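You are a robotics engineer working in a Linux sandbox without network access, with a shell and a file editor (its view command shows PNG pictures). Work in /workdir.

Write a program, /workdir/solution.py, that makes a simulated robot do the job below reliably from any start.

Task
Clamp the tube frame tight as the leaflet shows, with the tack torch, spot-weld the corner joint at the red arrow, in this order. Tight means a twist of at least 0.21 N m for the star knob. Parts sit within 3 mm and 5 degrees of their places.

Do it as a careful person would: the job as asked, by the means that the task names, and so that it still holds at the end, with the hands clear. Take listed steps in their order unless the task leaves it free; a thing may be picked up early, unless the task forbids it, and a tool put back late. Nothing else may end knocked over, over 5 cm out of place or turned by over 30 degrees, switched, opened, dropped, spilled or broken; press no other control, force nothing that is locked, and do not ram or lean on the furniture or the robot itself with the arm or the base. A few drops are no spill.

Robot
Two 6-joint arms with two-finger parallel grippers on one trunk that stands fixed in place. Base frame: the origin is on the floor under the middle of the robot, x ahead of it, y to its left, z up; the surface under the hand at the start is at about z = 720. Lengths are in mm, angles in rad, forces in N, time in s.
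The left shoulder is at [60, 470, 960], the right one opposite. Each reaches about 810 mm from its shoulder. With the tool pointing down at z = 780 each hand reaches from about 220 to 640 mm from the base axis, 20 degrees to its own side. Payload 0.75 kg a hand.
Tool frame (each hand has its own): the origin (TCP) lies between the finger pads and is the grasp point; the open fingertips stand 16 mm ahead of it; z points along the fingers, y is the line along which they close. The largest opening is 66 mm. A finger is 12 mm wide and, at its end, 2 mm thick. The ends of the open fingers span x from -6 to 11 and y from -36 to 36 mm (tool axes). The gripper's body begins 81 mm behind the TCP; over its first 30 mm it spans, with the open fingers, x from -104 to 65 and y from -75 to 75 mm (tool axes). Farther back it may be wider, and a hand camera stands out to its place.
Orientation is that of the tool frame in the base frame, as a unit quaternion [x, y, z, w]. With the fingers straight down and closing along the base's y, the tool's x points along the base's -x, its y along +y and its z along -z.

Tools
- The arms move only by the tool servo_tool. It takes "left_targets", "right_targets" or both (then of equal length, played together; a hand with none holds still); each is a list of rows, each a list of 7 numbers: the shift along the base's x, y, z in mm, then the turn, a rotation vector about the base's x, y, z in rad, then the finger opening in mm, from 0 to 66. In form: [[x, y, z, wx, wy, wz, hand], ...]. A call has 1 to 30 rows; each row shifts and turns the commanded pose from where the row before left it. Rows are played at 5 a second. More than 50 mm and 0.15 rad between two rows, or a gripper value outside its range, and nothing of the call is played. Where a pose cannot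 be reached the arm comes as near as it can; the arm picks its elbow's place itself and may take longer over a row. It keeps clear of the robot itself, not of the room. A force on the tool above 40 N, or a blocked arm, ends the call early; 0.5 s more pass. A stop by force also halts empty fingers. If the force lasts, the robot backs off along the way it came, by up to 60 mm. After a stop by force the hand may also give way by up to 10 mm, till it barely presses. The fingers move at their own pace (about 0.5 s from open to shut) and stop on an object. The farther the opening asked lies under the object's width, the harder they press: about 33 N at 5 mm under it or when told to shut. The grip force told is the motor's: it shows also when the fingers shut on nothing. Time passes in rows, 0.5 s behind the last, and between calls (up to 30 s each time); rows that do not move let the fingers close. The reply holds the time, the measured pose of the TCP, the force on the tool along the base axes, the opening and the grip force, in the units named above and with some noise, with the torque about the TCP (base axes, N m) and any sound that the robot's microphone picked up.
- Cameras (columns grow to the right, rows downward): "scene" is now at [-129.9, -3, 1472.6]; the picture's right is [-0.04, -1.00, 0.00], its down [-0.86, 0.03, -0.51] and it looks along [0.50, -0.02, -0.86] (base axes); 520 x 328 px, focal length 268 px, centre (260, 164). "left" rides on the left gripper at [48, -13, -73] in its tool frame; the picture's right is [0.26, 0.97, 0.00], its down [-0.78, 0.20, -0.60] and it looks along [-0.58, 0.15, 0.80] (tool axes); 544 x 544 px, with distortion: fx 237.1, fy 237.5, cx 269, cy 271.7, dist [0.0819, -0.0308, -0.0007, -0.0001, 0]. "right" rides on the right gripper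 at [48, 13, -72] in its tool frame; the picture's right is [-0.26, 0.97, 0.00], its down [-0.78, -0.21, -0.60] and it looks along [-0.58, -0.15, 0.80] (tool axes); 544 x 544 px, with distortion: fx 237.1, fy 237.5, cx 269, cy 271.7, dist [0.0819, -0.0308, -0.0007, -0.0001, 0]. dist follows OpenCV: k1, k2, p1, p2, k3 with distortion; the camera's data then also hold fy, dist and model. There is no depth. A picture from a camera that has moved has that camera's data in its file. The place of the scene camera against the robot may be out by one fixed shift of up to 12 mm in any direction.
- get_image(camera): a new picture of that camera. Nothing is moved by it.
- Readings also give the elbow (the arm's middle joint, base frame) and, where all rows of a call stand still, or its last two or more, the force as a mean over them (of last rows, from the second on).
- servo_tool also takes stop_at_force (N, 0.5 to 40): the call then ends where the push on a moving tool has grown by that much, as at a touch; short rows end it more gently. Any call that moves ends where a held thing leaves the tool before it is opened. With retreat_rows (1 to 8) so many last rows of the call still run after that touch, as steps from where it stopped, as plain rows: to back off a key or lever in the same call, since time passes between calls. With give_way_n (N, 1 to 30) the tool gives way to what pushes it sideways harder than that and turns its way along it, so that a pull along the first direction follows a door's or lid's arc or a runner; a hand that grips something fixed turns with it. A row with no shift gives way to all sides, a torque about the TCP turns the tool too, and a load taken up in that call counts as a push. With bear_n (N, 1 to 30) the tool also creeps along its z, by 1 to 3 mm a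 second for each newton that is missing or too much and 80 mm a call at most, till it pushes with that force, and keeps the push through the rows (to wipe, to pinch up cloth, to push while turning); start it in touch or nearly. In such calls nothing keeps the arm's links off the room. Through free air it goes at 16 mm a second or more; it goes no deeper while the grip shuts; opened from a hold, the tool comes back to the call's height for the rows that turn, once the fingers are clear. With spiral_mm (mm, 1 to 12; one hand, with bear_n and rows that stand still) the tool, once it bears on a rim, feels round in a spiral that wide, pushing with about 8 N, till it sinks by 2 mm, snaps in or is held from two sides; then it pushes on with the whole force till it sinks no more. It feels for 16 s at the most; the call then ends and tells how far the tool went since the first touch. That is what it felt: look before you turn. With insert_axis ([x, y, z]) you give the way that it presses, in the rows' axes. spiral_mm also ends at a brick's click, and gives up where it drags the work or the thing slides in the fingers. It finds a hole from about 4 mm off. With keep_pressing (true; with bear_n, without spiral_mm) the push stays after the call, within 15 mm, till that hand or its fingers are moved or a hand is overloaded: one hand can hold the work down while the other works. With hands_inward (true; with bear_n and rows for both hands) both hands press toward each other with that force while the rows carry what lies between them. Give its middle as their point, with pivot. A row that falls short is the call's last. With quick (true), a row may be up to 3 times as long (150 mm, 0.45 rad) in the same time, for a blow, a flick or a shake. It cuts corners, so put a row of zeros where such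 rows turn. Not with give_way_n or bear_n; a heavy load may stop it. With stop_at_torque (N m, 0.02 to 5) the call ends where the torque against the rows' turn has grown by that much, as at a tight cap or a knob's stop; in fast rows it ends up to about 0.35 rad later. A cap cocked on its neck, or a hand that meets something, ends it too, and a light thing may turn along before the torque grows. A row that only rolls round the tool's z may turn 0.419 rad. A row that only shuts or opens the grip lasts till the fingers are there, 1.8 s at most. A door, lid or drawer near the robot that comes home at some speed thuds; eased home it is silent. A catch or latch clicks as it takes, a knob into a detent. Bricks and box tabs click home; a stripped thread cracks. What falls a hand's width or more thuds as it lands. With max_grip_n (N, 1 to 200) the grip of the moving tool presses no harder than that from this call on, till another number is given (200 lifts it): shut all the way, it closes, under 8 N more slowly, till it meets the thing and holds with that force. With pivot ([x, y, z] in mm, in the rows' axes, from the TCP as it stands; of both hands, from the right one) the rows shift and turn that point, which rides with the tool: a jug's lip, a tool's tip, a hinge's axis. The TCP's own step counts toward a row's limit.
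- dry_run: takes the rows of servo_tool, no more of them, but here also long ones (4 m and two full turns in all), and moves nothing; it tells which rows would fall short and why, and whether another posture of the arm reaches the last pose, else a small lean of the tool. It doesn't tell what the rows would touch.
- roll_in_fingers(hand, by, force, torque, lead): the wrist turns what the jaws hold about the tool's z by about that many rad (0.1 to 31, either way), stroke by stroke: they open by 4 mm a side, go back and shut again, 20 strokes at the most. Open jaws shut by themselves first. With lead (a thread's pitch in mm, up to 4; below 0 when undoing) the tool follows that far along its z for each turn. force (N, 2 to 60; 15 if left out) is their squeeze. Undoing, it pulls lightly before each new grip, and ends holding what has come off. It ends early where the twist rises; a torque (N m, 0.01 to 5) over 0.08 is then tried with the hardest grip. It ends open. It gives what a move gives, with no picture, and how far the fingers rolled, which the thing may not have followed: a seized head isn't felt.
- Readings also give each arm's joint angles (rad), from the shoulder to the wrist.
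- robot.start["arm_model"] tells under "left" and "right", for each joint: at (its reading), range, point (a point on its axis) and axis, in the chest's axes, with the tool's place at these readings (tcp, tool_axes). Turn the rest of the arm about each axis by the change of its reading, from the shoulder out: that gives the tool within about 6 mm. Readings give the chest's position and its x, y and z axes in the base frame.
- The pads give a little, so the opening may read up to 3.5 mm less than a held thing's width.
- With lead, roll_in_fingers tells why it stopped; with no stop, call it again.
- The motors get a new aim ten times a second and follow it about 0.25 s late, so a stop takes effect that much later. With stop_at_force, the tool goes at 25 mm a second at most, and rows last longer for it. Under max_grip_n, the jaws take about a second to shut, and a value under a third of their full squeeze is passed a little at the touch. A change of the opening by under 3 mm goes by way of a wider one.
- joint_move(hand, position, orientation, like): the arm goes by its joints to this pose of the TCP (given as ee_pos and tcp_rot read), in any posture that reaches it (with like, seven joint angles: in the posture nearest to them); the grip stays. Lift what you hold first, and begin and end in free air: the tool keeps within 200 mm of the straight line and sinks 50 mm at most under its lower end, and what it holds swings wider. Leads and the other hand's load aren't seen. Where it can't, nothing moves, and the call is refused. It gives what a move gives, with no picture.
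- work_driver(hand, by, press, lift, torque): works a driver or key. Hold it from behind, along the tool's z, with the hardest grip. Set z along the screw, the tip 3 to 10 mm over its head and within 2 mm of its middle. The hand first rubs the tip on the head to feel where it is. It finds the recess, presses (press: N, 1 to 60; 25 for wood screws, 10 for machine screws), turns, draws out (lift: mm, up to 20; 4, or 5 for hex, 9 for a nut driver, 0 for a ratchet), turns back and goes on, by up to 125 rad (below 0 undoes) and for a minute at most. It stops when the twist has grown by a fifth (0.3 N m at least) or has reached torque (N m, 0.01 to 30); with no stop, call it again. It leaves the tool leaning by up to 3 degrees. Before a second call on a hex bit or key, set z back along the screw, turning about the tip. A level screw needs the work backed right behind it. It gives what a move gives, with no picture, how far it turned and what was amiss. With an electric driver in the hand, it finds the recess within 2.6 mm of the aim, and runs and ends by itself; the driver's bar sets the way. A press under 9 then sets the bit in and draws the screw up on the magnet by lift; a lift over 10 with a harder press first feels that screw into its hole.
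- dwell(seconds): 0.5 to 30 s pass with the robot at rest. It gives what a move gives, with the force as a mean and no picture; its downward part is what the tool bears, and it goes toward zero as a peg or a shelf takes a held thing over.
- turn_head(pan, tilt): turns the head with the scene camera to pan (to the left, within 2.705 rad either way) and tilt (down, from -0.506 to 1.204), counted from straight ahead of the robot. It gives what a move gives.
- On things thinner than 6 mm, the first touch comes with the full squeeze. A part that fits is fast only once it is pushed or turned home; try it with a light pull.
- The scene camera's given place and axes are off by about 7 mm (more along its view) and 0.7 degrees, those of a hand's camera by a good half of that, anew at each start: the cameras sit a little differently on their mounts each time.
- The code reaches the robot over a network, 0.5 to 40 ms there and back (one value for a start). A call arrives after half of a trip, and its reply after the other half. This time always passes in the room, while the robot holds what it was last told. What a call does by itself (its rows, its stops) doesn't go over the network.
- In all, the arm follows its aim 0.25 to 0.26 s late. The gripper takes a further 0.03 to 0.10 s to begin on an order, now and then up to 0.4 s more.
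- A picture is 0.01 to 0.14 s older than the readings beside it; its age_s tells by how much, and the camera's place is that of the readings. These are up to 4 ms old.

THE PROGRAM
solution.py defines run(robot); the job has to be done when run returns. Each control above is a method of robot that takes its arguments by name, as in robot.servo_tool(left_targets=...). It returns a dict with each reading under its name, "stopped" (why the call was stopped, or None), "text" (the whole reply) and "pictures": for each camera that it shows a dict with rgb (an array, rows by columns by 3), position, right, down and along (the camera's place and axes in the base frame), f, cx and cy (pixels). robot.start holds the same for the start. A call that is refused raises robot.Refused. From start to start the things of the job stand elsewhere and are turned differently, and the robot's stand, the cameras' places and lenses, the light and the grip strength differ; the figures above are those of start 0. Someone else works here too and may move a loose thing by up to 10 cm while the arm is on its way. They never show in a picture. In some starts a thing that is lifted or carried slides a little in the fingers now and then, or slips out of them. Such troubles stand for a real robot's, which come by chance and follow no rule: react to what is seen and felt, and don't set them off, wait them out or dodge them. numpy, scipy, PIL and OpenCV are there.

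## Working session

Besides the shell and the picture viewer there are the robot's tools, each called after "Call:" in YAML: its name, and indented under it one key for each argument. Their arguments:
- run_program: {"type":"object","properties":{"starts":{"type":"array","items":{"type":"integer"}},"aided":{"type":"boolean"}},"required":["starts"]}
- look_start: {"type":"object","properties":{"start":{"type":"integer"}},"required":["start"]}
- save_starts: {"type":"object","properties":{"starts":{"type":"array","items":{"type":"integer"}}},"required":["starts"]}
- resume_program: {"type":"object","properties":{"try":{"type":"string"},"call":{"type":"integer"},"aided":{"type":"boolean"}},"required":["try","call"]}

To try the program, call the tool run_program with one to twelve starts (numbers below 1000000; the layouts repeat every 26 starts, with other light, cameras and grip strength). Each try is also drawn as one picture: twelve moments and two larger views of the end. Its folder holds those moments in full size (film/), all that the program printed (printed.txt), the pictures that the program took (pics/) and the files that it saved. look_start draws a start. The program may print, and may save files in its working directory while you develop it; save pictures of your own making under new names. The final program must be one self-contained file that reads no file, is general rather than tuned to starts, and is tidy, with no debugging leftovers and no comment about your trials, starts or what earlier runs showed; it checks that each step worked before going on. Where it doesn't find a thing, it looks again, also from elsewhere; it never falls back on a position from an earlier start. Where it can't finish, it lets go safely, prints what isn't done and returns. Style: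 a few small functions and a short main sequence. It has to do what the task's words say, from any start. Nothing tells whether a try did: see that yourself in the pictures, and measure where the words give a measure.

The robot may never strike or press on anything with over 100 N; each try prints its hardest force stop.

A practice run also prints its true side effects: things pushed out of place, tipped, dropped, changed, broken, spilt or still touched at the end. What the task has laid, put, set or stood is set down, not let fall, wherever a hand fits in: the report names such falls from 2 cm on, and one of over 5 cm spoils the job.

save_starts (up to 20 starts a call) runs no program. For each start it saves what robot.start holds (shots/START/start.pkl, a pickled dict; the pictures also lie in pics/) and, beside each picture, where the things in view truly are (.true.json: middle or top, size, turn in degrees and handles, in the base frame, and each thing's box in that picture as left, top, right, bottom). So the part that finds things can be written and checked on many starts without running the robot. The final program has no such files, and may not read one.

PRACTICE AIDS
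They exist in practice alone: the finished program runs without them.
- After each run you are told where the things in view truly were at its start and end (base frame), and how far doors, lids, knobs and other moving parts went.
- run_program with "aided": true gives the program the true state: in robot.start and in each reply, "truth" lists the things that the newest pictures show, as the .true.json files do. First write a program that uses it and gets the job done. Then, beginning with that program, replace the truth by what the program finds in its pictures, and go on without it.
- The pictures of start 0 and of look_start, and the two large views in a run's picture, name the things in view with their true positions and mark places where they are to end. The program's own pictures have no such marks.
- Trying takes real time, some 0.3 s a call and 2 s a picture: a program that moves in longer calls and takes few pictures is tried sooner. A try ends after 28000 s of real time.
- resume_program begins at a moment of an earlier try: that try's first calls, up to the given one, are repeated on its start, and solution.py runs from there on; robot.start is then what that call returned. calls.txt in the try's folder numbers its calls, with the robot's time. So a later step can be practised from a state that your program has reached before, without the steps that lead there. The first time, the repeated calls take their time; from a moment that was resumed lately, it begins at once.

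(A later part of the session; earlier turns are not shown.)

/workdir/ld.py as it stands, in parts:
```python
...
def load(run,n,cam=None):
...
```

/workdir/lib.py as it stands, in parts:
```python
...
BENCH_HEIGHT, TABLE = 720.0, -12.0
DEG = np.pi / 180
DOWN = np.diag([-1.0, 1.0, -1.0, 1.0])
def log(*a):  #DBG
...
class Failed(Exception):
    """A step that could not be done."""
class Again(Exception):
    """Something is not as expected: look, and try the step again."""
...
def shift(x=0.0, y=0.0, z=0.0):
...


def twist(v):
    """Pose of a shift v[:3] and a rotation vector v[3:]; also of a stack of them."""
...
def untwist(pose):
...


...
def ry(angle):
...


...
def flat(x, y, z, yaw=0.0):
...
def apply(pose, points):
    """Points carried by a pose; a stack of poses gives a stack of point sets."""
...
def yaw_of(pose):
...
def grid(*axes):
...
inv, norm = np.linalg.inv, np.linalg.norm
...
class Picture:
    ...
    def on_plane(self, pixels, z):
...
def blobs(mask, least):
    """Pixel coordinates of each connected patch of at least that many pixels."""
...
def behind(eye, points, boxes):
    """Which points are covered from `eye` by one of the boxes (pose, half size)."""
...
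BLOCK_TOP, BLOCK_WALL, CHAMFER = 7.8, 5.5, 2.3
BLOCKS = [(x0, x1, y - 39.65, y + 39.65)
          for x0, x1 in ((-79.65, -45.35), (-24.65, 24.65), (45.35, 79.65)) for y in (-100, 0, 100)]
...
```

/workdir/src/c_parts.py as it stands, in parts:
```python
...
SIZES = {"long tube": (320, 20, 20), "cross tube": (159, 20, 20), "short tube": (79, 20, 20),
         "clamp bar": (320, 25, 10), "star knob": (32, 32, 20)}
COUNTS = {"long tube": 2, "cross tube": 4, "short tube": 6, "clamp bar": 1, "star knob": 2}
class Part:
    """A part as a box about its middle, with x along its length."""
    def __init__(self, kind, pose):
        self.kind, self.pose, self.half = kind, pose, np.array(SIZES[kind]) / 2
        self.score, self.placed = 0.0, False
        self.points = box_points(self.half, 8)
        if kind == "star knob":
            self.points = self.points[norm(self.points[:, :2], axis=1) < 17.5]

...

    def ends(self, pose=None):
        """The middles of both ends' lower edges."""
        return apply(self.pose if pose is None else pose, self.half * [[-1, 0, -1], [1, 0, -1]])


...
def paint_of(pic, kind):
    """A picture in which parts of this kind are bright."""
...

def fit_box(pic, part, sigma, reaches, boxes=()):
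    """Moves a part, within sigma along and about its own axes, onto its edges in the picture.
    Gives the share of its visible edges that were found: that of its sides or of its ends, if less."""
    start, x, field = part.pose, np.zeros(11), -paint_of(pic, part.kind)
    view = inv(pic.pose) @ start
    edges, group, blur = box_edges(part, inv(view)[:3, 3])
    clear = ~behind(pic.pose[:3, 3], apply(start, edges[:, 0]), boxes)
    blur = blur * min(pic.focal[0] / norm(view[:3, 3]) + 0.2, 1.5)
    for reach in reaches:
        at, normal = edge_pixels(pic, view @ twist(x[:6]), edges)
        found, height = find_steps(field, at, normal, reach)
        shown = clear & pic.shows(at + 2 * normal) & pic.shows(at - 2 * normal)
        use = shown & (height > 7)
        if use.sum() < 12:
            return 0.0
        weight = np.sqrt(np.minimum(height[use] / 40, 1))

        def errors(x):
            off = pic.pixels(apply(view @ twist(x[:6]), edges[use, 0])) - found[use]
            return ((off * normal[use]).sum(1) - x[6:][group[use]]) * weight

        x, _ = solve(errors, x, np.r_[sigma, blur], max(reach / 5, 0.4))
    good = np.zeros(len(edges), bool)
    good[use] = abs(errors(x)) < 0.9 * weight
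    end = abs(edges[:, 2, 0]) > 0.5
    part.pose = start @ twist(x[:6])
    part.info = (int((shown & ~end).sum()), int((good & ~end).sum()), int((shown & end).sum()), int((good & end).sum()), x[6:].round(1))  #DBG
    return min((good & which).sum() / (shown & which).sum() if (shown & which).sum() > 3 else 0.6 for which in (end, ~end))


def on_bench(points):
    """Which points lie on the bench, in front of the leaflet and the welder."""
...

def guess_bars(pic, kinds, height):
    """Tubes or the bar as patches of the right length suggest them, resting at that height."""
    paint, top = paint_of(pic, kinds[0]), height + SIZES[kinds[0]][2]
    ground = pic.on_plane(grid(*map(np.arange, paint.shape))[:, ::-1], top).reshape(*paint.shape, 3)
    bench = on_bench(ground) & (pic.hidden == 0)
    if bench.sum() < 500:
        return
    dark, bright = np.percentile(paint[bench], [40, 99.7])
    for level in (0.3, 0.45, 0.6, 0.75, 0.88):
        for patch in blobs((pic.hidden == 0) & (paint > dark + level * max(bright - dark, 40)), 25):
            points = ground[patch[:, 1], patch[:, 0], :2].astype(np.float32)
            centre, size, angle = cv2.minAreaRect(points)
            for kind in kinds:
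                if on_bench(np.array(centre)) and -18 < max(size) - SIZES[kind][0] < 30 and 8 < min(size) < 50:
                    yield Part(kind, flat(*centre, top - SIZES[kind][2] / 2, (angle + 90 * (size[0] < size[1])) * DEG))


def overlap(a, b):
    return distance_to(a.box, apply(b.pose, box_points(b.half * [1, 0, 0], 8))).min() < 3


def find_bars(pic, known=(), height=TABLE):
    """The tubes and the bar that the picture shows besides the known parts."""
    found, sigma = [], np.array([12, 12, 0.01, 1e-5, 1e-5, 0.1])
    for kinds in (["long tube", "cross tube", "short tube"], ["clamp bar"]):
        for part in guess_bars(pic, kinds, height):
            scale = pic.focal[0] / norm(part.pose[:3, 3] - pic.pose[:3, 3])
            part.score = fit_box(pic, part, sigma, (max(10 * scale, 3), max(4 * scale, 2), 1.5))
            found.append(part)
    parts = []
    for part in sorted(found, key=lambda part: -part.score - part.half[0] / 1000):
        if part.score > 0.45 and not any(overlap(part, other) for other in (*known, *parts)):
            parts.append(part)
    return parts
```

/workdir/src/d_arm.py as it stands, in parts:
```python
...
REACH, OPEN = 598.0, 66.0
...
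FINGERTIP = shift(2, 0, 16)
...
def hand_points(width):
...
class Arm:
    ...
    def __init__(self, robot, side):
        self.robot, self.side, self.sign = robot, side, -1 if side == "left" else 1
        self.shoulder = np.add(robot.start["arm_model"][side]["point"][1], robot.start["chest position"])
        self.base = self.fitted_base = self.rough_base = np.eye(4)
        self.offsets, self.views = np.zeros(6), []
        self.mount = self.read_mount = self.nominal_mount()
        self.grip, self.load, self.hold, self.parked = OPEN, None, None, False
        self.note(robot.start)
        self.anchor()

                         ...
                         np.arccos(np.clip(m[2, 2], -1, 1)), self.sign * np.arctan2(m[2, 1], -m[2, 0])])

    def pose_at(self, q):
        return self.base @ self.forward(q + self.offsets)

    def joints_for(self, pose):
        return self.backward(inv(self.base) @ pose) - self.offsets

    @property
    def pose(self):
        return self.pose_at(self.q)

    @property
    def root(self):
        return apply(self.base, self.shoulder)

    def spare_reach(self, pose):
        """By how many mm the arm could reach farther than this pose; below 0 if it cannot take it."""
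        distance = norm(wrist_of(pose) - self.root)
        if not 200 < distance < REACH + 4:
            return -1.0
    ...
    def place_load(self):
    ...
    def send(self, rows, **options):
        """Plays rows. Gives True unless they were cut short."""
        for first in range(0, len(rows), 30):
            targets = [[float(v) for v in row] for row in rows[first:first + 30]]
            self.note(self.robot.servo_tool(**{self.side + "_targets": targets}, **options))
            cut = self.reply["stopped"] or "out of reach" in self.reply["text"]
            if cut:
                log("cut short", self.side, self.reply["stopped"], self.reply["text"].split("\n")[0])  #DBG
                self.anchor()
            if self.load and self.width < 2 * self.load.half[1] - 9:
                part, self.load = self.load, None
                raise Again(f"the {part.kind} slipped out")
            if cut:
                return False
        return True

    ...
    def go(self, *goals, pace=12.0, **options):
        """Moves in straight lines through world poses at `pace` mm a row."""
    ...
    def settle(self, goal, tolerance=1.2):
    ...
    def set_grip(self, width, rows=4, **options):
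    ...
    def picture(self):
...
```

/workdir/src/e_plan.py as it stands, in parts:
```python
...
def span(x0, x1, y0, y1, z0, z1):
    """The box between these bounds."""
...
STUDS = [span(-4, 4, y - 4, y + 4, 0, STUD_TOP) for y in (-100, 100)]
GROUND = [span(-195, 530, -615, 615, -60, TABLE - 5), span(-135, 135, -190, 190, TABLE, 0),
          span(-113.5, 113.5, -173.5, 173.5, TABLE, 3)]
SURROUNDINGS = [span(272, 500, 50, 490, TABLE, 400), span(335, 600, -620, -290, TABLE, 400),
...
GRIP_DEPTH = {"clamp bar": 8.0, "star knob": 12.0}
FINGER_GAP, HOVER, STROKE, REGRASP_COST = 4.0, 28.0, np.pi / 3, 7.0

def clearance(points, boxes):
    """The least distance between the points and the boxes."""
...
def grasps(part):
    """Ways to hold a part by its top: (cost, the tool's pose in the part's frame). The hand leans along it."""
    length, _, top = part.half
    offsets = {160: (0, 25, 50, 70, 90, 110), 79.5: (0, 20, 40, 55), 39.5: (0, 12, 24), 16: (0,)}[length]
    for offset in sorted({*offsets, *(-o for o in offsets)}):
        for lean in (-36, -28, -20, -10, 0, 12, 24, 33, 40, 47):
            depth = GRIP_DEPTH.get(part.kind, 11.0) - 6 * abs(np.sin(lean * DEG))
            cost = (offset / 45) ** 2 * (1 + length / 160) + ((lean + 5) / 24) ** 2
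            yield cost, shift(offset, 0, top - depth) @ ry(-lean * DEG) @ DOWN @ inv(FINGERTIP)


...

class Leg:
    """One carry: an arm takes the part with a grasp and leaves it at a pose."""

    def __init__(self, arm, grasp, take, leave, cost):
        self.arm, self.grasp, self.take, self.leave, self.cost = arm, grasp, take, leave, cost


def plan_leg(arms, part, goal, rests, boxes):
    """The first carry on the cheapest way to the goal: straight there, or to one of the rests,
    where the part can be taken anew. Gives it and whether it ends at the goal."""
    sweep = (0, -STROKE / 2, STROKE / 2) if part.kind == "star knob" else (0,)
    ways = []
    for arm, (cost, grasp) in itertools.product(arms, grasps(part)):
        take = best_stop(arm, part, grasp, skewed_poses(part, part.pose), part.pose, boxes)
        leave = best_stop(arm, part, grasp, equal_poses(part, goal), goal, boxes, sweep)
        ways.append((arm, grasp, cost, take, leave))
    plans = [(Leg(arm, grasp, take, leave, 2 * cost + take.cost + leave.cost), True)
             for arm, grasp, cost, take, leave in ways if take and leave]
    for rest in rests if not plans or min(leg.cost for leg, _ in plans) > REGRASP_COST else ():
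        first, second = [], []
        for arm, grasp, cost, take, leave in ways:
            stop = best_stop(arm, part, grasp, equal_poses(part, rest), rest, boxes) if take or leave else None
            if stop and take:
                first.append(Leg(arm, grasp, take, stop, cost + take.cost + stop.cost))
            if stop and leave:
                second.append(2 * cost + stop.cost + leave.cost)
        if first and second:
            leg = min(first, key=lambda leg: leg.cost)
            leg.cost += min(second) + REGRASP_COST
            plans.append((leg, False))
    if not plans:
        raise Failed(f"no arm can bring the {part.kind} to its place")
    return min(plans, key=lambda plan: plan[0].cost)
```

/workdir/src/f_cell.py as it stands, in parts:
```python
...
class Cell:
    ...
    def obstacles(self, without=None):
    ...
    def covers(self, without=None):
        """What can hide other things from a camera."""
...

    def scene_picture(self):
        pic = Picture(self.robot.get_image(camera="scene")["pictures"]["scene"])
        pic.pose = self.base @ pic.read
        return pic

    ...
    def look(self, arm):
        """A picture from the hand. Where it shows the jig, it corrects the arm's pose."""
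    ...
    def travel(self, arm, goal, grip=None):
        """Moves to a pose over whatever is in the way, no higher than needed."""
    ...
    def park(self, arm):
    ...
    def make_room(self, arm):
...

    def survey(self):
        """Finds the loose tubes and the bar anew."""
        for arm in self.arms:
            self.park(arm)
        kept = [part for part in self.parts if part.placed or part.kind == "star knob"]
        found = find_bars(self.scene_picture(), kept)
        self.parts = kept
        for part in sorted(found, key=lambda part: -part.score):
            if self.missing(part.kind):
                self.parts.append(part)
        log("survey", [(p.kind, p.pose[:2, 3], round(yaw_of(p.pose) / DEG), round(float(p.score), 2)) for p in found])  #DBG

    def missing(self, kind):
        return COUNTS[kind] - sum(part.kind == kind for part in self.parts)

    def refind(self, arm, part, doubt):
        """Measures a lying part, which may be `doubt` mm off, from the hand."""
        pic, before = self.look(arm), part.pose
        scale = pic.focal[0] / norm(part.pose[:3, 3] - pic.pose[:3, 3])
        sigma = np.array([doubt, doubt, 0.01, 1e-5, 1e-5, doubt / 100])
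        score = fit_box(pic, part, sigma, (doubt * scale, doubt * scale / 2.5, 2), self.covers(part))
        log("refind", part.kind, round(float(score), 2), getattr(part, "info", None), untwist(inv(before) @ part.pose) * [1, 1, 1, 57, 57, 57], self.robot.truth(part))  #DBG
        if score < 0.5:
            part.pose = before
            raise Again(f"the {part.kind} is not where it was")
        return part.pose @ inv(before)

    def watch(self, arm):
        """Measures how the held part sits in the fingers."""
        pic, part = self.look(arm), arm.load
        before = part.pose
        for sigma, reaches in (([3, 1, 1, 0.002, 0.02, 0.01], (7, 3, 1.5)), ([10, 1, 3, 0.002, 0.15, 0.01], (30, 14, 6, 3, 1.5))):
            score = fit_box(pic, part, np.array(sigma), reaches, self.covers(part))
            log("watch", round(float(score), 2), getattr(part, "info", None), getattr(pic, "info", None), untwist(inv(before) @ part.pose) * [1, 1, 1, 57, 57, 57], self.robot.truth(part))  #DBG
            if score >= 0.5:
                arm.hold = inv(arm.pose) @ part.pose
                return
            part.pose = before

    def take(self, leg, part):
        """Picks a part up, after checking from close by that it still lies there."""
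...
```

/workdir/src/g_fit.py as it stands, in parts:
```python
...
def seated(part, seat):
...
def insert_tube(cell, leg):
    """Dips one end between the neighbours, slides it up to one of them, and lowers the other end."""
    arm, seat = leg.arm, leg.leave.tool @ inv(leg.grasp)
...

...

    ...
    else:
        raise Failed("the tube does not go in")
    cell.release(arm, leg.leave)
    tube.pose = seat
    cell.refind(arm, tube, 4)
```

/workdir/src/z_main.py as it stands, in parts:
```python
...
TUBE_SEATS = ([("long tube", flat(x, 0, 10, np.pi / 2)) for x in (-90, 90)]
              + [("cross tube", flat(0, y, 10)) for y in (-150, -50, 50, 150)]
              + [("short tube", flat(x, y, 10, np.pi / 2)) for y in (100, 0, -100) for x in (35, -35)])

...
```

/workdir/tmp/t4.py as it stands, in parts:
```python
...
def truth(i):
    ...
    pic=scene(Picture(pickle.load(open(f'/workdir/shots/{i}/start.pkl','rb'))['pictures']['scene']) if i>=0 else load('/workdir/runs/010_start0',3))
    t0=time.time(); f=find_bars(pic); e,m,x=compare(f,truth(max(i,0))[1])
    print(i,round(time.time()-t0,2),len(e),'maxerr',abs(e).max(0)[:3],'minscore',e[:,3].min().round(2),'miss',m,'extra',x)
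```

View /workdir/start0/pics/000_scene.png

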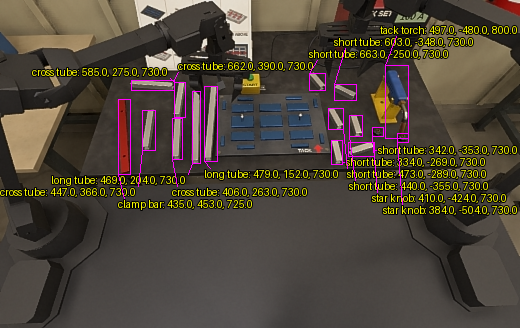

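```bash
cd /workdir && cut -c1-220 runs/011_start0/dbg.txt | tail -60; tail -5 runs/011_start0/calls.txt | cut -c1-200; ls runs/011_start0/pics | tail -6; cat runs/011_start0/printed.txt; ls runs/010_start0/pics | head -80 | tr '\n' ' '
```

```text
[55 103s] refind long tube 0.72 (235, 170, 8, 8) [-0.07  0.35 -0.   -0.    0.   -0.06] T-err [-0.95 -0.77 -0.  ] yaw -0.5 tilt 0/0.0
[62 110s] gripped 19.3 [-1.48 -1.01  2.41] 32.6
[64 112s] watch 0.6 (108, 108, 3, 3) None [ 0.1   0.09 -1.12 -0.07 -0.81  0.16] T-err [-0.89  0.93 -1.9 ] yaw -0.2 tilt 1/0.4
[66 117s] watch 0.6 (108, 85, 3, 3) (95, 75, np.float64(0.79), 0.09) [ 0.03  0.37 -1.5   0.02 -0.54 -0.22] T-err [-0.72 -1.09 -3.79] yaw -0.1 tilt 2/0.7
[68 118s] watch 0.6 (108, 85, 3, 3) (84, 82, np.float64(0.98), 0.08) [ 0.38  0.07 -0.27  0.04 -0.04 -0.  ] T-err [-0.19 -0.52 -3.81] yaw -0.3 tilt 3/1.5
[68 118s] steer [ 0.16  0.96  0.68  0.16 -0.56  0.12]
[70 122s] watch 0.6 (109, 84, 3, 3) (59, 58, np.float64(0.98), 0.08) [ 0.96 -0.04  0.15  0.04 -0.54 -0.11] T-err [-0.7   0.55 -3.95] yaw -0.2 tilt 1/0.5
[70 122s] seated? [ 0.64  1.33 -3.23  0.62 -0.03 -0.66]
[73 125s] watch 0.6 (109, 85, 3, 3) (79, 76, np.float64(0.96), 0.08) [ 0.09  0.09 -0.27  0.04  0.21 -0.06] T-err [-0.64 -0.17 -3.86] yaw 0.1 tilt 3/1.6
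[73 125s] steer [ 2.54  0.47 -1.17  2.54  0.82 -2.01]
[75 126s] watch 0.6 (110, 86, 3, 3) (100, 96, np.float64(0.95), 0.09) [ 0.19  0.01 -0.07  0.04  0.03  0.01] T-err [-0.88  0.48 -3.8 ] yaw -0.8 tilt 3/1.6
[75 126s] steer [0.07 0.27 3.89 0.06 1.47 2.92]
[77 127s] watch 0.6 (110, 86, 3, 3) (88, 86, np.float64(0.98), 0.09) [0.04 0.01 0.   0.04 0.03 0.01] T-err [-0.95  0.73 -3.94] yaw 0.1 tilt 3/1.5
[77 127s] steer [-0.62 -0.37  1.44 -0.62  0.22  1.06]
[79 130s] watch 0.6 (110, 87, 3, 3) (59, 58, np.float64(0.98), 0.07) [ 0.59 -0.03  0.09  0.04 -0.5   0.12] T-err [-0.22  0.78 -3.68] yaw -0.2 tilt 1/0.4
[79 130s] seated? [ 0.84  0.87 -2.65  0.83 -0.51 -0.71]
[82 133s] refind long tube 0.65 (245, 159, 8, 8) [-1.39  0.47 -0.    0.    0.   -0.19] T-err [-0.47 -1.39 -0.  ] yaw -0.2 tilt 0/0.0
[82 133s] CHECKPOINT 82 t 133.0
[82 133s] LEG long tube [90.  0.] left s 0.0 lean 0.0 cost [12.51  0.14  0.54] False
[84 139s] refind long tube 0.64 (233, 150, 8, 8) [-2.73  0.76 -0.    0.   -0.   -0.08] T-err [-1.72  0.24 -0.  ] yaw -0.1 tilt 0/0.0
[86 141s] refind long tube 0.73 (228, 166, 8, 8) [-1.3  -0.24 -0.    0.    0.   -0.  ] T-err [-3.   -0.09 -0.  ] yaw -0.1 tilt 0/0.0
[95 149s] gripped 19.3 [ 0.06 -0.37 -0.25] 32.7
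[97 151s] watch 0.6 (106, 106, 2, 2) None [-0.59  0.02 -1.77 -0.07 -1.09  0.15] T-err [-4.44 -0.02 -2.16] yaw -0.0 tilt 1/0.9
[100 158s] watch 0.6 (106, 84, 1, 1) (120, 120, np.float64(1.0), 0.08) [ 0.13  0.12 -0.56  0.02 -0.14 -0.19] T-err [ 0.09  3.23 -2.69] yaw -0.3 tilt 1/0.2
[100 158s] steer [ 0.81  2.02 -0.3   0.8   0.15  0.93]
[102 159s] watch 0.6 (106, 85, 1, 1) (118, 118, np.float64(1.0), 0.1) [ 0.03 -0.07  0.21 -0.05  0.08  0.03] T-err [ 0.21  3.78 -1.73] yaw -0.8 tilt 2/0.4
[102 159s] steer [-0.85 -1.47 -0.53 -0.86 -0.13 -2.92]
[104 160s] watch 0.6 (106, 95, 1, 1) (120, 120, np.float64(1.0), 0.09) [-0.25 -0.06  0.16 -0.07  0.   -0.  ] T-err [ 0.52  3.84 -1.89] yaw -0.0 tilt 2/0.5
[104 160s] steer [-0.91 -1.44 -0.67 -0.92 -1.61 -3.1 ]
[108 164s] refind long tube 0.25 (225, 108, 8, 2) [ 4.55 -0.66 -0.   -0.   -0.    0.34] T-err [-0.66  1.45 -0.  ] yaw 0.3 tilt 0/0.0
[108 164s] AGAIN the long tube is not where it was
[111 169s] survey [('clamp bar', array([-32.01, 511.55]), 15, 1.0), ('cross tube', array([196.45, 447.3 ]), 83, 1.0), ('short tube', array([ 197.54, -189.9 ]), 25, 1.0), ('short tube', array([ 137.75, -288.44]), 51, 1.0)
[111 169s] AGAIN a long tube is missing
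[112 169s] survey [('clamp bar', array([-32.03, 511.55]), 15, 1.0), ('cross tube', array([196.44, 447.28]), 83, 1.0), ('short tube', array([ 197.55, -189.91]), 24, 1.0), ('short tube', array([ 137.75, -288.47]), 52, 1.0)
[112 169s] AGAIN a long tube is missing
[113 169s] survey [('clamp bar', array([-32.  , 511.55]), 15, 1.0), ('cross tube', array([196.44, 447.28]), 83, 1.0), ('short tube', array([ 197.58, -189.9 ]), 25, 1.0), ('short tube', array([ 137.75, -288.45]), 51, 1.0)
[113 169s] AGAIN a long tube is missing
[114 169s] survey [('clamp bar', array([-32.09, 511.54]), 15, 1.0), ('cross tube', array([196.44, 447.29]), 83, 1.0), ('short tube', array([ 197.54, -189.92]), 24, 1.0), ('short tube', array([ 137.76, -288.45]), 52, 1.0)
[114 169s] AGAIN a long tube is missing
[115 169s] survey [('clamp bar', array([-32.03, 511.54]), 15, 1.0), ('cross tube', array([196.46, 447.24]), 83, 1.0), ('short tube', array([ 197.54, -189.9 ]), 24, 1.0), ('short tube', array([ 137.76, -288.44]), 51, 1.0)
[115 169s] AGAIN a long tube is missing
[116 169s] survey [('clamp bar', array([-32.01, 511.55]), 15, 1.0), ('cross tube', array([196.43, 447.28]), 83, 1.0), ('short tube', array([ 197.55, -189.91]), 24, 1.0), ('short tube', array([ 137.74, -288.44]), 52, 1.0)
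[116 169s] AGAIN a long tube is missing
[117 169s] survey [('clamp bar', array([-31.99, 511.54]), 15, 1.0), ('cross tube', array([196.44, 447.3 ]), 83, 1.0), ('short tube', array([ 197.53, -189.93]), 24, 1.0), ('short tube', array([ 137.76, -288.44]), 51, 1.0)
[117 169s] AGAIN a long tube is missing
[118 169s] survey [('clamp bar', array([-32.1 , 511.53]), 15, 1.0), ('cross tube', array([196.45, 447.28]), 83, 1.0), ('short tube', array([ 197.54, -189.93]), 24, 1.0), ('short tube', array([ 137.76, -288.45]), 52, 1.0)
[118 169s] AGAIN a long tube is missing
[119 169s] survey [('clamp bar', array([-32.05, 511.54]), 15, 1.0), ('cross tube', array([196.45, 447.29]), 83, 1.0), ('short tube', array([ 197.41, -189.95]), 25, 1.0), ('short tube', array([ 137.75, -288.45]), 51, 1.0)
[119 169s] AGAIN a long tube is missing
[120 169s] survey [('clamp bar', array([-32.03, 511.55]), 15, 1.0), ('cross tube', array([196.43, 447.31]), 83, 1.0), ('short tube', array([ 197.53, -189.92]), 24, 1.0), ('short tube', array([ 137.73, -288.45]), 51, 1.0)
Traceback (most recent call last):
  File "/workdir/dbg.py", line 60, in run
    g['CELL']=cell=g['Cell'](robot); g['job'](cell)
                                     ~~~~~~~~^^^^^^
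  File "solution.py", line 1064, in job
    cell.bring(kind, seat, insert_tube)
    ~~~~~~~~~~^^^^^^^^^^^^^^^^^^^^^^^^^
  File "solution.py", line 997, in bring
    raise Failed(f"a {kind} could not be put in its place")
<run_path>.Failed: a long tube could not be put in its place
116 172.9 s get_image
117 173.6 s get_image
118 174.2 s get_image
119 174.9 s get_image
120 175.6 s get_image
141_scene.json
141_scene.png
142_scene.json
142_scene.png
143_scene.json
143_scene.png
Looking again: the long tube is not where it was.
Looking again: a long tube is missing.
Looking again: a long tube is missing.
Looking again: a long tube is missing.
Looking again: a long tube is missing.
Looking again: a long tube is missing.
Looking again: a long tube is missing.
Looking again: a long tube is missing.
Looking again: a long tube is missing.
Looking again: a long tube is missing.
ne 60, in run
    g['CELL']=cell=g['Cell'](robot); g['job'](cell)
                                     ~~~~~~~~^^^^^^
  File "solution.py", line 1064, in job
    cell.bring(kind, seat, insert_tube)
    ~~~~~~~~~~^^^^^^^^^^^^^^^^^^^^^^^^^
  File "solution.py", line 997, in bring
    raise Failed(f"a {kind} could not be put in its place")
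<run_path>.Failed: a long tube could not be put in its place

real 206 s
000_left.json 000_left.png 000_right.json 000_right.png 000_scene.json 000_scene.png 003_scene.json 003_scene.png 005_left.json 005_left.png 008_left.json 008_left.png 010_left.json 010_left.png 013_left.json 013_left.png 015_left.json 015_left.png 018_left.json 018_left.png 020_left.json 020_left.png 024_left.json 024_left.png 026_left.json 026_left.png 029_left.json 029_left.png 033_right.json 033_right.png 035_right.json 035_right.png 038_right.json 038_right.png 040_right.json 040_right.png 043_right.json 043_right.png 045_right.json 045_right.png 047_right.json 047_right.png 051_right.json 051_right.png 053_right.json 053_right.png 056_right.json 056_right.png 061_right.json 061_right.png 062_left.json 062_left.png 065_right.json 065_right.png 066_left.json 066_left.png 068_right.json 068_right.png 069_left.json 069_left.png 072_right.json 072_right.png 073_left.json 073_left.png 078_left.json 078_left.png 081_left.json 081_left.png 085_right.json 085_right.png 087_right.json 087_right.png 090_right.json 090_right.png 092_right.json 092_right.png 094_right.json 094_right.png 
```

View /workdir/runs/011_start0/film.png

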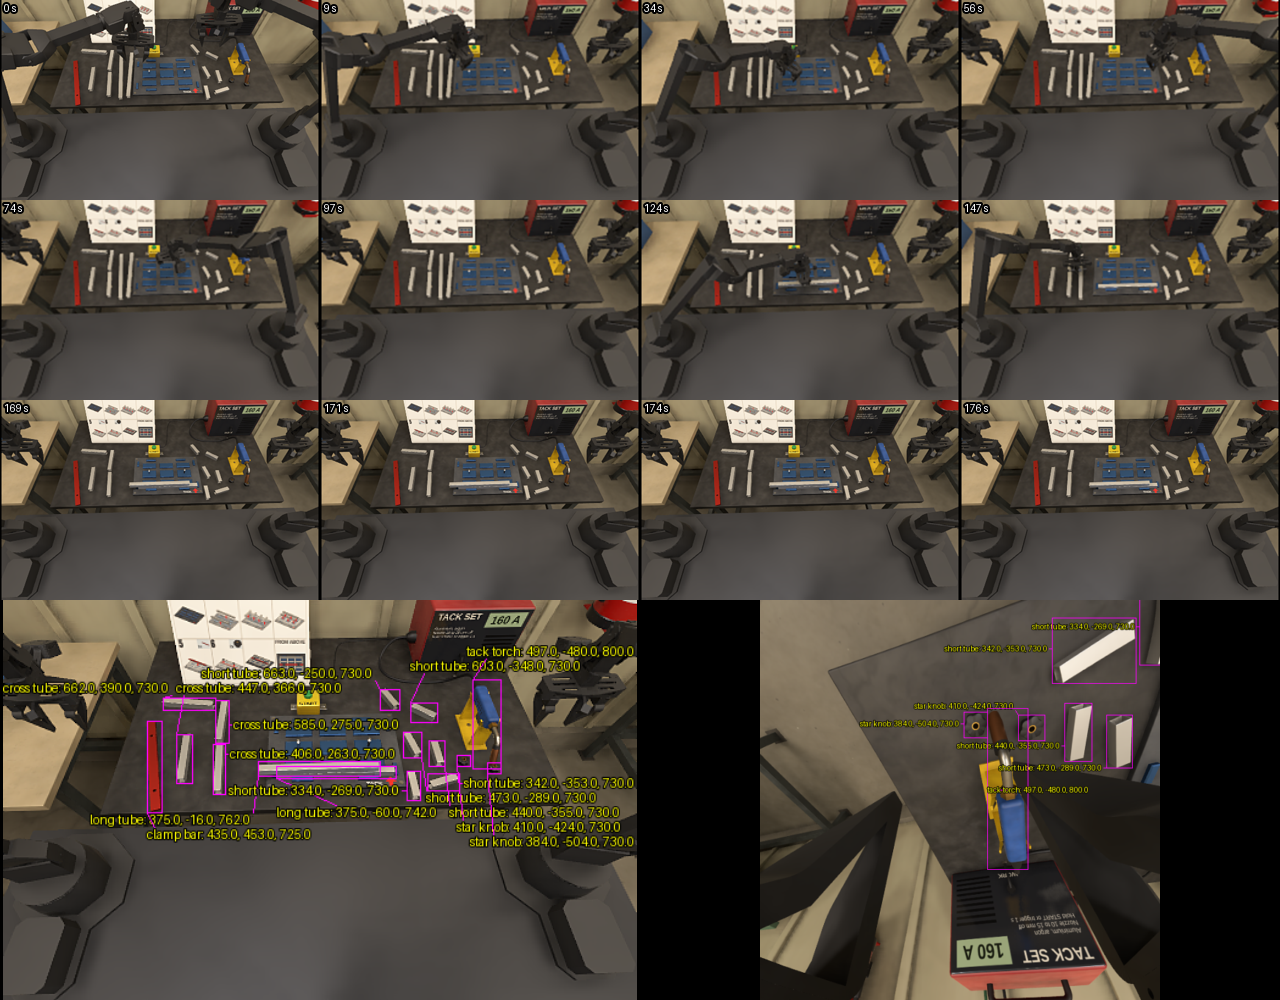

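```bash
cd /workdir && python3 - <<'EOF'
import re
def sub(f,a,b,cnt=1):
    s=open(f).read(); assert a in s,(f,a); open(f,'w').write(s.replace(a,b,cnt))
# ---- parts
sub('src/c_parts.py','''def fit_box(pic, part, sigma, reaches, boxes=()):
    """Moves a part, within sigma along and about its own axes, onto its edges in the picture.
    Gives the share of its visible edges that were found: that of its sides or of its ends, if less."""''',
'''def fit_box(pic, part, sigma, reaches, boxes=(), ends=True):
    """Moves a part, within sigma along and about its own axes, onto its edges in the picture.
    Gives the share of its visible edges that were found: that of its sides or of its ends, if less."""''')
sub('src/c_parts.py','''    clear = ~behind(pic.pose[:3, 3], apply(start, edges[:, 0]), boxes)
''','''    end = abs(edges[:, 2, 0]) > 0.5
    clear = ~behind(pic.pose[:3, 3], apply(start, edges[:, 0]), boxes) & (ends | ~end)
''')
sub('src/c_parts.py','''    end = abs(edges[:, 2, 0]) > 0.5
    part.pose = start @ twist(x[:6])''','''    part.pose = start @ twist(x[:6])''')
s=open('src/c_parts.py').read()
i=s.index('def guess_bars'); j=s.index('def overlap')
s=s[:i]+'''def heights_under(points, supports):
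    """The height of the topmost of these level boxes under each point."""
    heights = np.full(len(points), TABLE)
    for pose, half in supports:
        over = (abs(apply(inv(pose), points))[:, :2] <= half[:2]).all(1)
        heights[over] = np.maximum(heights[over], pose[2, 3] + half[2])
    return heights


def lay(kind, x, y, yaw, supports):
    """A part lying level on what is there."""
    part = Part(kind, flat(x, y, 0, yaw))
    part.pose[2, 3] = heights_under(apply(part.pose, part.points * [0.9, 0.5, 0]), supports).max() + part.half[2]
    return part


def guess_bars(pic, kinds, supports):
    """Tubes or the bar as patches of the right length suggest them."""
    paint, thick = paint_of(pic, kinds[0]), SIZES[kinds[0]][2]
    ground = pic.on_plane(grid(*map(np.arange, paint.shape))[:, ::-1], TABLE + thick).reshape(*paint.shape, 3)
    bench = on_bench(ground) & (pic.hidden == 0)
    if bench.sum() < 500:
        return
    dark, bright = np.percentile(paint[bench], [40, 99.7])
    for level in (0.3, 0.45, 0.6, 0.75, 0.88):
        for patch in blobs((pic.hidden == 0) & (paint > dark + level * max(bright - dark, 40)), 25):
            for height in (TABLE, 0, BLOCK_TOP, 20) if bench[patch[:, 1], patch[:, 0]].mean() > 0.5 else ():
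                centre, size, angle = cv2.minAreaRect(pic.on_plane(patch, height + thick)[:, :2].astype(np.float32))
                for kind in kinds:
                    if -18 < max(size) - SIZES[kind][0] < 30 and 8 < min(size) < 50:
                        part = lay(kind, *centre, (angle + 90 * (size[0] < size[1])) * DEG, supports)
                        if abs(part.pose[2, 3] - thick / 2 - height) < 1:
                            yield part


'''+s[j:]
s=s.replace('def find_bars(pic, known=(), height=TABLE):','def find_bars(pic, known, supports):').replace('guess_bars(pic, kinds, height):','guess_bars(pic, kinds, supports):')
open('src/c_parts.py','w').write(s)
# ---- planning
sub('src/e_plan.py','''GROUND = [span(-195, 530, -615, 615, -60, TABLE - 5), span(-135, 135, -190, 190, TABLE, 0),
          span(-113.5, 113.5, -173.5, 173.5, TABLE, 3)]''','''PLATE = span(-135, 135, -190, 190, TABLE, 0)
JIG = [PLATE] + [span(*block, 0, BLOCK_TOP) for block in BLOCKS]
GROUND = [span(-195, 530, -615, 615, -60, TABLE - 5), PLATE, span(-113.5, 113.5, -173.5, 173.5, TABLE, 3)]''')
sub('src/e_plan.py','''FINGER_GAP, HOVER''','''RESTS = ([(-58, y, np.pi / 2) for y in (0, -50, 50, -100, 100)] + [(x, 0, 0) for x in (-28, 0, 28)]
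         + [(-165, y, np.pi / 2) for y in (0, -80, 80)])
FINGER_GAP, HOVER''')
sub('src/e_plan.py','''            cost = (offset / 45) ** 2 * (1 + length / 160) + ((lean + 5) / 24) ** 2
            yield cost, shift(offset, 0, top - depth) @ ry(-lean * DEG) @ DOWN @ inv(FINGERTIP)
''','''            grasp = shift(offset, 0, top - depth) @ ry(-lean * DEG) @ DOWN @ inv(FINGERTIP)
            mark = apply(inv(grasp), [-106 if part.kind == "clamp bar" else -length, 0, top])
            unseen = mark[0] - 48 > 0.2 * (mark[2] + 72) and part.kind != "long tube"
            yield (offset / 45) ** 2 * (1 + length / 160) + ((lean + 5) / 24) ** 2 + unseen, grasp
''')
sub('src/e_plan.py','''class Leg:''','''def rests_for(part, supports, others):
    """The poses in which the part would lie steady and free, to be taken anew."""
    for place in RESTS:
        rested = lay(part.kind, *place, supports)
        bottom, spread = rested.pose[2, 3] - part.half[2], grid(*[np.linspace(-1, 1, 21)] * 2, [0])
        borne = spread[heights_under(apply(rested.pose, spread * part.half), supports) > bottom - 1, :2]
        around = apply(rested.pose, spread * (part.half + 6))
        if (min(*borne.max(0), *-borne.min(0)) > 0.35 and heights_under(around, supports).max() < bottom + 1
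                and clearance(around, others) > 4 and norm(rested.pose[:2, 3] - part.pose[:2, 3]) > 20):
            yield rested.pose


class Leg:''')
sub('src/e_plan.py','''    for rest in rests if not plans or min(leg.cost for leg, _ in plans) > REGRASP_COST else ():
        first, second = [], []
''','''    for rest in rests:
        if any(leg.cost < REGRASP_COST + 4 for leg, _ in plans):
            break
        first, second = [], []
''')
sub('src/e_plan.py','''    where the part can be taken anew. Gives it and whether it ends at the goal."""''','''    where the part can be taken anew. Gives it and whether it ends at the goal; None if there is no way."""''')
sub('src/e_plan.py','''    if not plans:
        raise Failed(f"no arm can bring the {part.kind} to its place")
    return min(plans, key=lambda plan: plan[0].cost)''','''    return min(plans, key=lambda plan: plan[0].cost, default=None)''')
sub('src/d_arm.py','self.grip, self.load, self.hold, self.parked = OPEN, None, None, False','self.grip, self.load, self.hold, self.first_hold, self.parked = OPEN, None, None, None, False')
sub('src/d_arm.py','''                part, self.load = self.load, None
''','''                part, self.load, self.load.lost = self.load, None, True
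''')
sub('src/d_arm.py','part, self.load, self.load.lost = self.load, None, True','part, self.load = self.load, None\n                part.lost = True')
sub('src/c_parts.py','self.score, self.placed = 0.0, False','self.score, self.placed, self.lost = 0.0, False, False')
sub('src/c_parts.py','''    def ends(self''','''    @property
    def on_table(self):
        return self.pose[2, 3] - self.half[2] < TABLE + 1

    def ends(self''')

s=open('src/f_cell.py').read()
i=s.index('    def survey')
s=s[:i]+'''    def survey(self):
        """Finds the tubes and the bar that lie on the table or got lost anew."""
        for arm in self.arms:
            self.park(arm)
        self.parts = [part for part in self.parts if not part.lost and (not part.on_table or part.kind == "star knob")]
        found = find_bars(self.scene_picture(), self.parts, self.supports())
        for part in sorted(found, key=lambda part: -part.score):
            if self.missing(part.kind):
                self.parts.append(part)
        log("survey", [(p.kind[:3], *map(round, p.pose[:3, 3]), round(yaw_of(p.pose) / DEG), round(float(p.score), 1)) for p in found])  #DBG

    def missing(self, kind):
        return COUNTS[kind] - sum(part.kind == kind for part in self.parts)

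    def overlook(self, arm, stop):
        """Brings the open hand to where its camera has a good view of what lies at a stop."""
        axis = (stop.tool @ arm.mount)[:3, 2]
        for back in (-60 * axis + [0, 0, 45], -30 * axis + [0, 0, 60], [0, 0, 80], [0, 0, 30] + stop.away):
            pose = shift(*back) @ stop.tool
            if arm.spare_reach(pose) >= 0 and clearance(apply(pose, hand_points(OPEN)), self.obstacles()) > 10:
                return self.travel(arm, pose, OPEN)
        return self.travel(arm, shift(*stop.away) @ stop.tool, stop.opening)

    def refind(self, arm, part, along, aside):
        """Measures from the hand a lying part that may be so many mm off. Gives how it has to be moved."""
        pic, before = self.look(arm), part.pose
        reach = max(along, aside) * pic.focal[0] / norm(part.pose[:3, 3] - pic.pose[:3, 3])
        uneven = 0.01 if part.on_table else aside / 5
        sigma = np.array([along, aside, uneven, 1e-5, uneven / part.half[0], aside / 100])
        score = fit_box(pic, part, sigma, (reach, reach / 2.5, 2), self.covers(part))
        log("refind", part.kind, round(float(score), 2), getattr(part, "info", None), untwist(inv(before) @ part.pose) * [1, 1, 1, 57, 57, 57], self.robot.truth(part))  #DBG
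        if score < 0.5:
            part.pose, part.lost = before, True
            raise Again(f"the {part.kind} is not where it was")
        return part.pose @ inv(before)

    def watch(self, arm):
        """Measures how the held part sits in the fingers. At first it may sit askew, later it may slide."""
        pic, part, fresh = self.look(arm), arm.load, arm.first_hold is None
        before = arm.pose @ (arm.hold if fresh else arm.first_hold)
        usual = [1, 1, 0.3, 0.002, 0.003, 0.01] if fresh else [3, 0.03, 2, 0.001, 0.03, 0.0007]
        for sigma, reaches in ((usual, (7, 3, 1.5)), ([8, 0.3, 4, 0.002, 0.15, 0.003], (30, 14, 6, 3, 1.5))):
            part.pose = before
            score = fit_box(pic, part, np.array(sigma), reaches, self.covers(part))
            log("watch", round(float(score), 2), getattr(part, "info", None), untwist(inv(before) @ part.pose) * [1, 1, 1, 57, 57, 57], self.robot.truth(part))  #DBG
            if score >= 0.5:
                arm.hold = inv(arm.pose) @ part.pose
                arm.first_hold = arm.hold if fresh or sigma is not usual else arm.first_hold
                break
        arm.place_load()

    def take(self, leg, part):
        """Picks a part up, after checking from close by that it still lies there."""
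        arm, stop = leg.arm, leg.take
        self.make_room(arm)
        self.overlook(arm, stop)
        tool = self.refind(arm, part, 10, 10) @ stop.tool
        self.travel(arm, shift(*stop.away) @ tool, stop.opening)
        arm.go(shift(*0.55 * stop.away) @ tool)
        tool = self.refind(arm, part, 1.2, 4) @ tool
        arm.settle(shift(*0.45 * stop.away) @ tool, 1.5)
        arm.settle(tool, 1.5)
        lying = inv(arm.pose) @ part.pose
        arm.set_grip(0, 1)
        log("gripped", arm.width, untwist(inv(tool) @ arm.pose)[:3], arm.reply[arm.side + "_gripper_force"])  #DBG
        if abs(arm.width - 2 * part.half[1] + 2) > 4.5:
            part.lost = True
            arm.set_grip(stop.opening, 1)
            arm.go(shift(*stop.away) @ tool)
            raise Again(f"the fingers missed the {part.kind}")
        arm.load, arm.hold, arm.first_hold = part, inv(leg.grasp), None
        arm.hold[[0, 2], 3] = lying[[0, 2], 3]
        arm.go(shift(*stop.away) @ tool, pace=8)
        self.watch(arm)

    def steer(self, arm, pose, tolerance):
        """Brings the held part to a pose by sight, till both its ends are within the tolerances."""
        for attempt in range(8):
            arm.go(pose @ inv(arm.hold))
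            self.watch(arm)
            error = (arm.load.ends() - arm.load.ends(pose)) @ pose[:3, :3]
            log("steer", error.ravel())  #DBG
            if (abs(error) < np.array(tolerance) * (1 + attempt / 8)).all():
                return

    def release(self, arm, stop):
        part, arm.load = arm.load, None
        arm.set_grip(stop.opening, 1)
        arm.go(shift(*stop.away) @ arm.pose, pace=8)
        return part

    def set_down(self, leg):
        """Lays the held part on a rest."""
        arm, pose = leg.arm, leg.leave.tool @ inv(leg.grasp)
        self.travel(arm, shift(*leg.leave.away) @ pose @ inv(arm.hold))
        self.watch(arm)
        self.steer(arm, shift(z=6) @ pose, (3, 2, 3))
        arm.go(shift(z=-2) @ pose @ inv(arm.hold), pace=4, free=False)
        self.release(arm, leg.leave).pose = pose

    def choose(self, kind, goal):
        """A loose part of this kind, its next carry, and whether that ends at the goal."""
        for arm in self.arms:
            arm.base = arm.fitted_base
        loose, plans = [part for part in self.parts if not part.placed], []
        for part in sorted(loose, key=lambda part: norm(part.pose[:2, 3] - goal[:2, 3]) - 20 * part.pose[2, 3]):
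            if part.kind == kind and not any(plan[1].cost < 20 for plan in plans):
                rests = rests_for(part, self.supports(), STUDS + [other.box for other in loose if other is not part])
                plan = plan_leg(self.arms, part, goal, rests, self.obstacles(part))
                plans += [(part, *plan)] if plan else []
        if not plans:
            raise Again(f"no {kind} is within reach")
        return min(plans, key=lambda plan: plan[1].cost)

    def bring(self, kind, goal, fit):
        """Brings a part of this kind to its goal, where `fit` puts it in."""
        for _ in range(10):
            try:
                part, leg, last = self.choose(kind, goal)
                log("LEG", kind, goal[:2, 3], "from", part.pose[:3, 3].round(), leg.arm.side, "s", (leg.grasp @ FINGERTIP)[0, 3].round(), "lean", (np.arcsin(leg.grasp[0, 2]) / DEG).round(), "cost", np.array([leg.cost, leg.take.cost, leg.leave.cost]), last or (leg.leave.tool @ inv(leg.grasp))[:3, 3])  #DBG
                self.take(leg, part)
                if not last:
                    self.set_down(leg)
                    continue
                fit(self, leg)
                part.pose, part.placed = goal, True
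                return part
            except Again as trouble:
                print(f"Looking again: {trouble}.")
                log("AGAIN", trouble)  #DBG
                self.survey()
        raise Failed(f"a {kind} could not be put in its place")
'''
s=s.replace('''    def scene_picture(self):''','''    def supports(self):
        return JIG + [part.box for part in self.parts if part.placed]

    def scene_picture(self):''')
open('src/f_cell.py','w').write(s)
sub('src/g_fit.py','''    cell.release(arm, leg.leave)
    tube.pose = seat
    cell.refind(arm, tube, 4)
''','''    check_seat(cell, leg, seat)


def check_seat(cell, leg, seat):
    """Lets go of the part, and looks whether it has stayed in its seat."""
    part = cell.release(leg.arm, leg.leave)
    part.pose = seat
    cell.overlook(leg.arm, leg.leave)
    sigma = np.array([0.01, 1.5, 3, 1e-5, 3 / part.half[0], 1.5 / part.half[0]])
    score = fit_box(cell.look(leg.arm), part, sigma, (9, 4, 2), cell.covers(part), ends=False)
    log("check", round(float(score), 2), getattr(part, "info", None), cell.robot.truth(part))  #DBG
    part.lost = score < 0.4
    if part.lost or not seated(part, seat):
        raise Again(f"the {part.kind} has not stayed in its seat")
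''')
sub('src/z_main.py','for y in (-150, -50, 50, 150)]','for y in (-150, 150, -50, 50)]')
sub('src/z_main.py','for y in (100, 0, -100) for x in (35, -35)]','for y in (100, -100, 0) for x in (35, -35)]')
EOF
python3 build.py && sed -i 's/f=find_bars(pic)/f=find_bars(pic,[],JIG)/' tmp/t4.py && python3 tmp/t4.py | cut -c1-200 | head -8
```

```text
1149 lines
-1 1.4 13 maxerr [1.25 2.55 0.68] minscore 0.93 miss [] extra [('short tube', array([-139.9 , -119.61]), np.float64(0.5))]
0 1.35 13 maxerr [11.53  2.27  0.78] minscore 0.56 miss [] extra [('short tube', array([-139.43, -119.89]), np.float64(0.5))]
1 1.47 13 maxerr [0.95 3.79 1.73] minscore 0.69 miss [] extra []
2 1.12 8 maxerr [0.65 0.96 0.94] minscore 0.81 miss [('long tube', array([ 76., 264.])), ('cross tube', array([172., 316.])), ('short tube', array([ -69., -435.])), ('short tube', array([ 206., -153.]
3 0.96 11 maxerr [17.74  2.29  0.93] minscore 0.56 miss [('long tube', array([ 39., 291.])), ('cross tube', array([156., 394.]))] extra [('short tube', array([189.14, 383.11]), np.float64(0.69)), ('sh
4 1.29 13 maxerr [12.34  2.89  1.51] minscore 0.5 miss [] extra []
5 1.23 12 maxerr [13.47  2.91  1.02] minscore 0.81 miss [('long tube', array([ 70., 214.]))] extra []
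6 0.98 10 maxerr [2.13 0.96 0.69] minscore 0.86 miss [('long tube', array([ 38., 236.])), ('long tube', array([ 27., 288.])), ('short tube', array([ 209., -272.]))] extra [('short tube', array([157.7 
```

Call:
run_program:
  starts: [0,17]
  aided: true

```text
start 0: the program ran to its end; ended at 197 s after 140 calls; force stops 0; side effects: fr rail0 is still touched; picture: runs/012_start0/film.png
truly, at the start (base frame, mm): long tube middle [479.0, 152.0, 730.0], turned 0.0 degrees; long tube middle [469.0, 204.0, 730.0], turned 4.0 degrees; cross tube middle [406.0, 263.0, 730.0], turned 4.0 degrees; cross tube middle [585.0, 275.0, 730.0], turned 0.0 degrees; cross tube middle [447.0, 366.0, 730.0], turned 3.0 degrees; cross tube middle [662.0, 390.0, 730.0], turned 83.0 degrees; short tube middle [334.0, -269.0, 730.0], turned 1.0 degrees; short tube middle [342.0, -353.0, 730.0], turned 107.0 degrees; short tube middle [473.0, -289.0, 730.0], turned 14.0 degrees; short tube middle [440.0, -355.0, 730.0], turned 2.0 degrees; short tube middle [663.0, -250.0, 730.0], turned 25.0 degrees; short tube middle [603.0, -348.0, 730.0], turned -128.0 degrees; clamp bar middle [435.0, 453.0, 725.0], turned 15.0 degrees; star knob middle [410.0, -424.0, 730.0], turned -166.0 degrees; star knob middle [384.0, -504.0, 730.0], turned 120.0 degrees; tack torch middle [497.0, -480.0, 800.0], turned 180.0 degrees
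truly, at the end (base frame, mm): long tube middle [375.0, -94.0, 766.0], turned 90.0 degrees; long tube middle [469.0, 204.0, 730.0], turned 4.0 degrees; cross tube middle [406.0, 263.0, 730.0], turned 4.0 degrees; cross tube middle [585.0, 275.0, 730.0], turned 0.0 degrees; cross tube middle [447.0, 366.0, 730.0], turned 3.0 degrees; cross tube middle [662.0, 390.0, 730.0], turned 83.0 degrees; short tube middle [334.0, -269.0, 730.0], turned 1.0 degrees; short tube middle [342.0, -353.0, 730.0], turned 107.0 degrees; short tube middle [473.0, -289.0, 730.0], turned 14.0 degrees; short tube middle [440.0, -355.0, 730.0], turned 2.0 degrees; short tube middle [663.0, -250.0, 730.0], turned 25.0 degrees; clamp bar middle [435.0, 453.0, 725.0], turned 15.0 degrees; star knob middle [410.0, -424.0, 730.0], turned -166.0 degrees; star knob middle [384.0, -504.0, 730.0], turned 120.0 degrees; tack torch middle [497.0, -480.0, 800.0], turned 180.0 degrees; frame jig middle [465.0, -60.0, 746.0], turned -90.0 degrees
Looking again: the long tube has not stayed in its seat.
'job'](cell)
                                     ~~~~~~~~^^^^^^
  File "solution.py", line 1141, in job
    cell.bring(kind, seat, insert_tube)
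    ~~~~~~~~~~^^^^^^^^^^^^^^^^^^^^^^^^^
  File "solution.py", line 1066, in bring
    fit(self, leg)
    ~~~^^^^^^^^^^^
  File "solution.py", line 1111, in insert_tube
    raise Failed("the tube does not go in")
<run_path>.Failed: the tube does not go in

real 146 s

start 17: the program ran to its end; ended at 177 s after 126 calls; force stops 0; side effects: fr rail0 is still touched; picture: runs/012_start17/film.png
truly, at the start (base frame, mm): long tube middle [517.0, 115.0, 730.0], turned -8.0 degrees; long tube middle [520.0, 181.0, 730.0], turned 0.0 degrees; cross tube middle [445.0, 225.0, 730.0], turned 0.0 degrees; cross tube middle [666.0, 231.0, 730.0], turned -7.0 degrees; cross tube middle [460.0, 273.0, 730.0], turned 0.0 degrees; cross tube middle [635.0, 275.0, 730.0], turned 0.0 degrees; short tube middle [418.0, -358.0, 730.0], turned -29.0 degrees; short tube middle [422.0, -439.0, 730.0], turned -176.0 degrees; short tube middle [532.0, -330.0, 730.0], turned -10.0 degrees; short tube middle [542.0, -387.0, 730.0], turned -9.0 degrees; short tube middle [694.0, -353.0, 730.0], turned -71.0 degrees; short tube middle [641.0, -459.0, 730.0], turned 73.0 degrees; clamp bar middle [616.0, 379.0, 725.0], turned 165.0 degrees; star knob middle [492.0, -624.0, 730.0], turned -93.0 degrees; tack torch middle [547.0, -530.0, 800.0], turned 180.0 degrees; frame jig middle [515.0, -110.0, 746.0], turned -90.0 degrees
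truly, at the end (base frame, mm): long tube middle [421.0, -115.0, 760.0], turned -90.0 degrees; long tube middle [520.0, 181.0, 730.0], turned 0.0 degrees; cross tube middle [445.0, 225.0, 730.0], turned 0.0 degrees; cross tube middle [666.0, 231.0, 730.0], turned -7.0 degrees; cross tube middle [460.0, 273.0, 730.0], turned 0.0 degrees; cross tube middle [635.0, 275.0, 730.0], turned 0.0 degrees; short tube middle [418.0, -358.0, 730.0], turned -29.0 degrees; short tube middle [422.0, -439.0, 730.0], turned -176.0 degrees; short tube middle [532.0, -330.0, 730.0], turned -10.0 degrees; short tube middle [542.0, -387.0, 730.0], turned -9.0 degrees; short tube middle [694.0, -353.0, 730.0], turned -71.0 degrees; short tube middle [641.0, -459.0, 730.0], turned 73.0 degrees; clamp bar middle [616.0, 379.0, 725.0], turned 165.0 degrees; star knob middle [700.0, -601.0, 730.0], turned 47.0 degrees; star knob middle [492.0, -624.0, 730.0], turned -93.0 degrees; tack torch middle [547.0, -530.0, 800.0], turned 180.0 degrees
'job'](cell)
                                     ~~~~~~~~^^^^^^
  File "solution.py", line 1141, in job
    cell.bring(kind, seat, insert_tube)
    ~~~~~~~~~~^^^^^^^^^^^^^^^^^^^^^^^^^
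  File "solution.py", line 1066, in bring
    fit(self, leg)
    ~~~^^^^^^^^^^^
  File "solution.py", line 1111, in insert_tube
    raise Failed("the tube does not go in")
<run_path>.Failed: the tube does not go in

real 137 s
```

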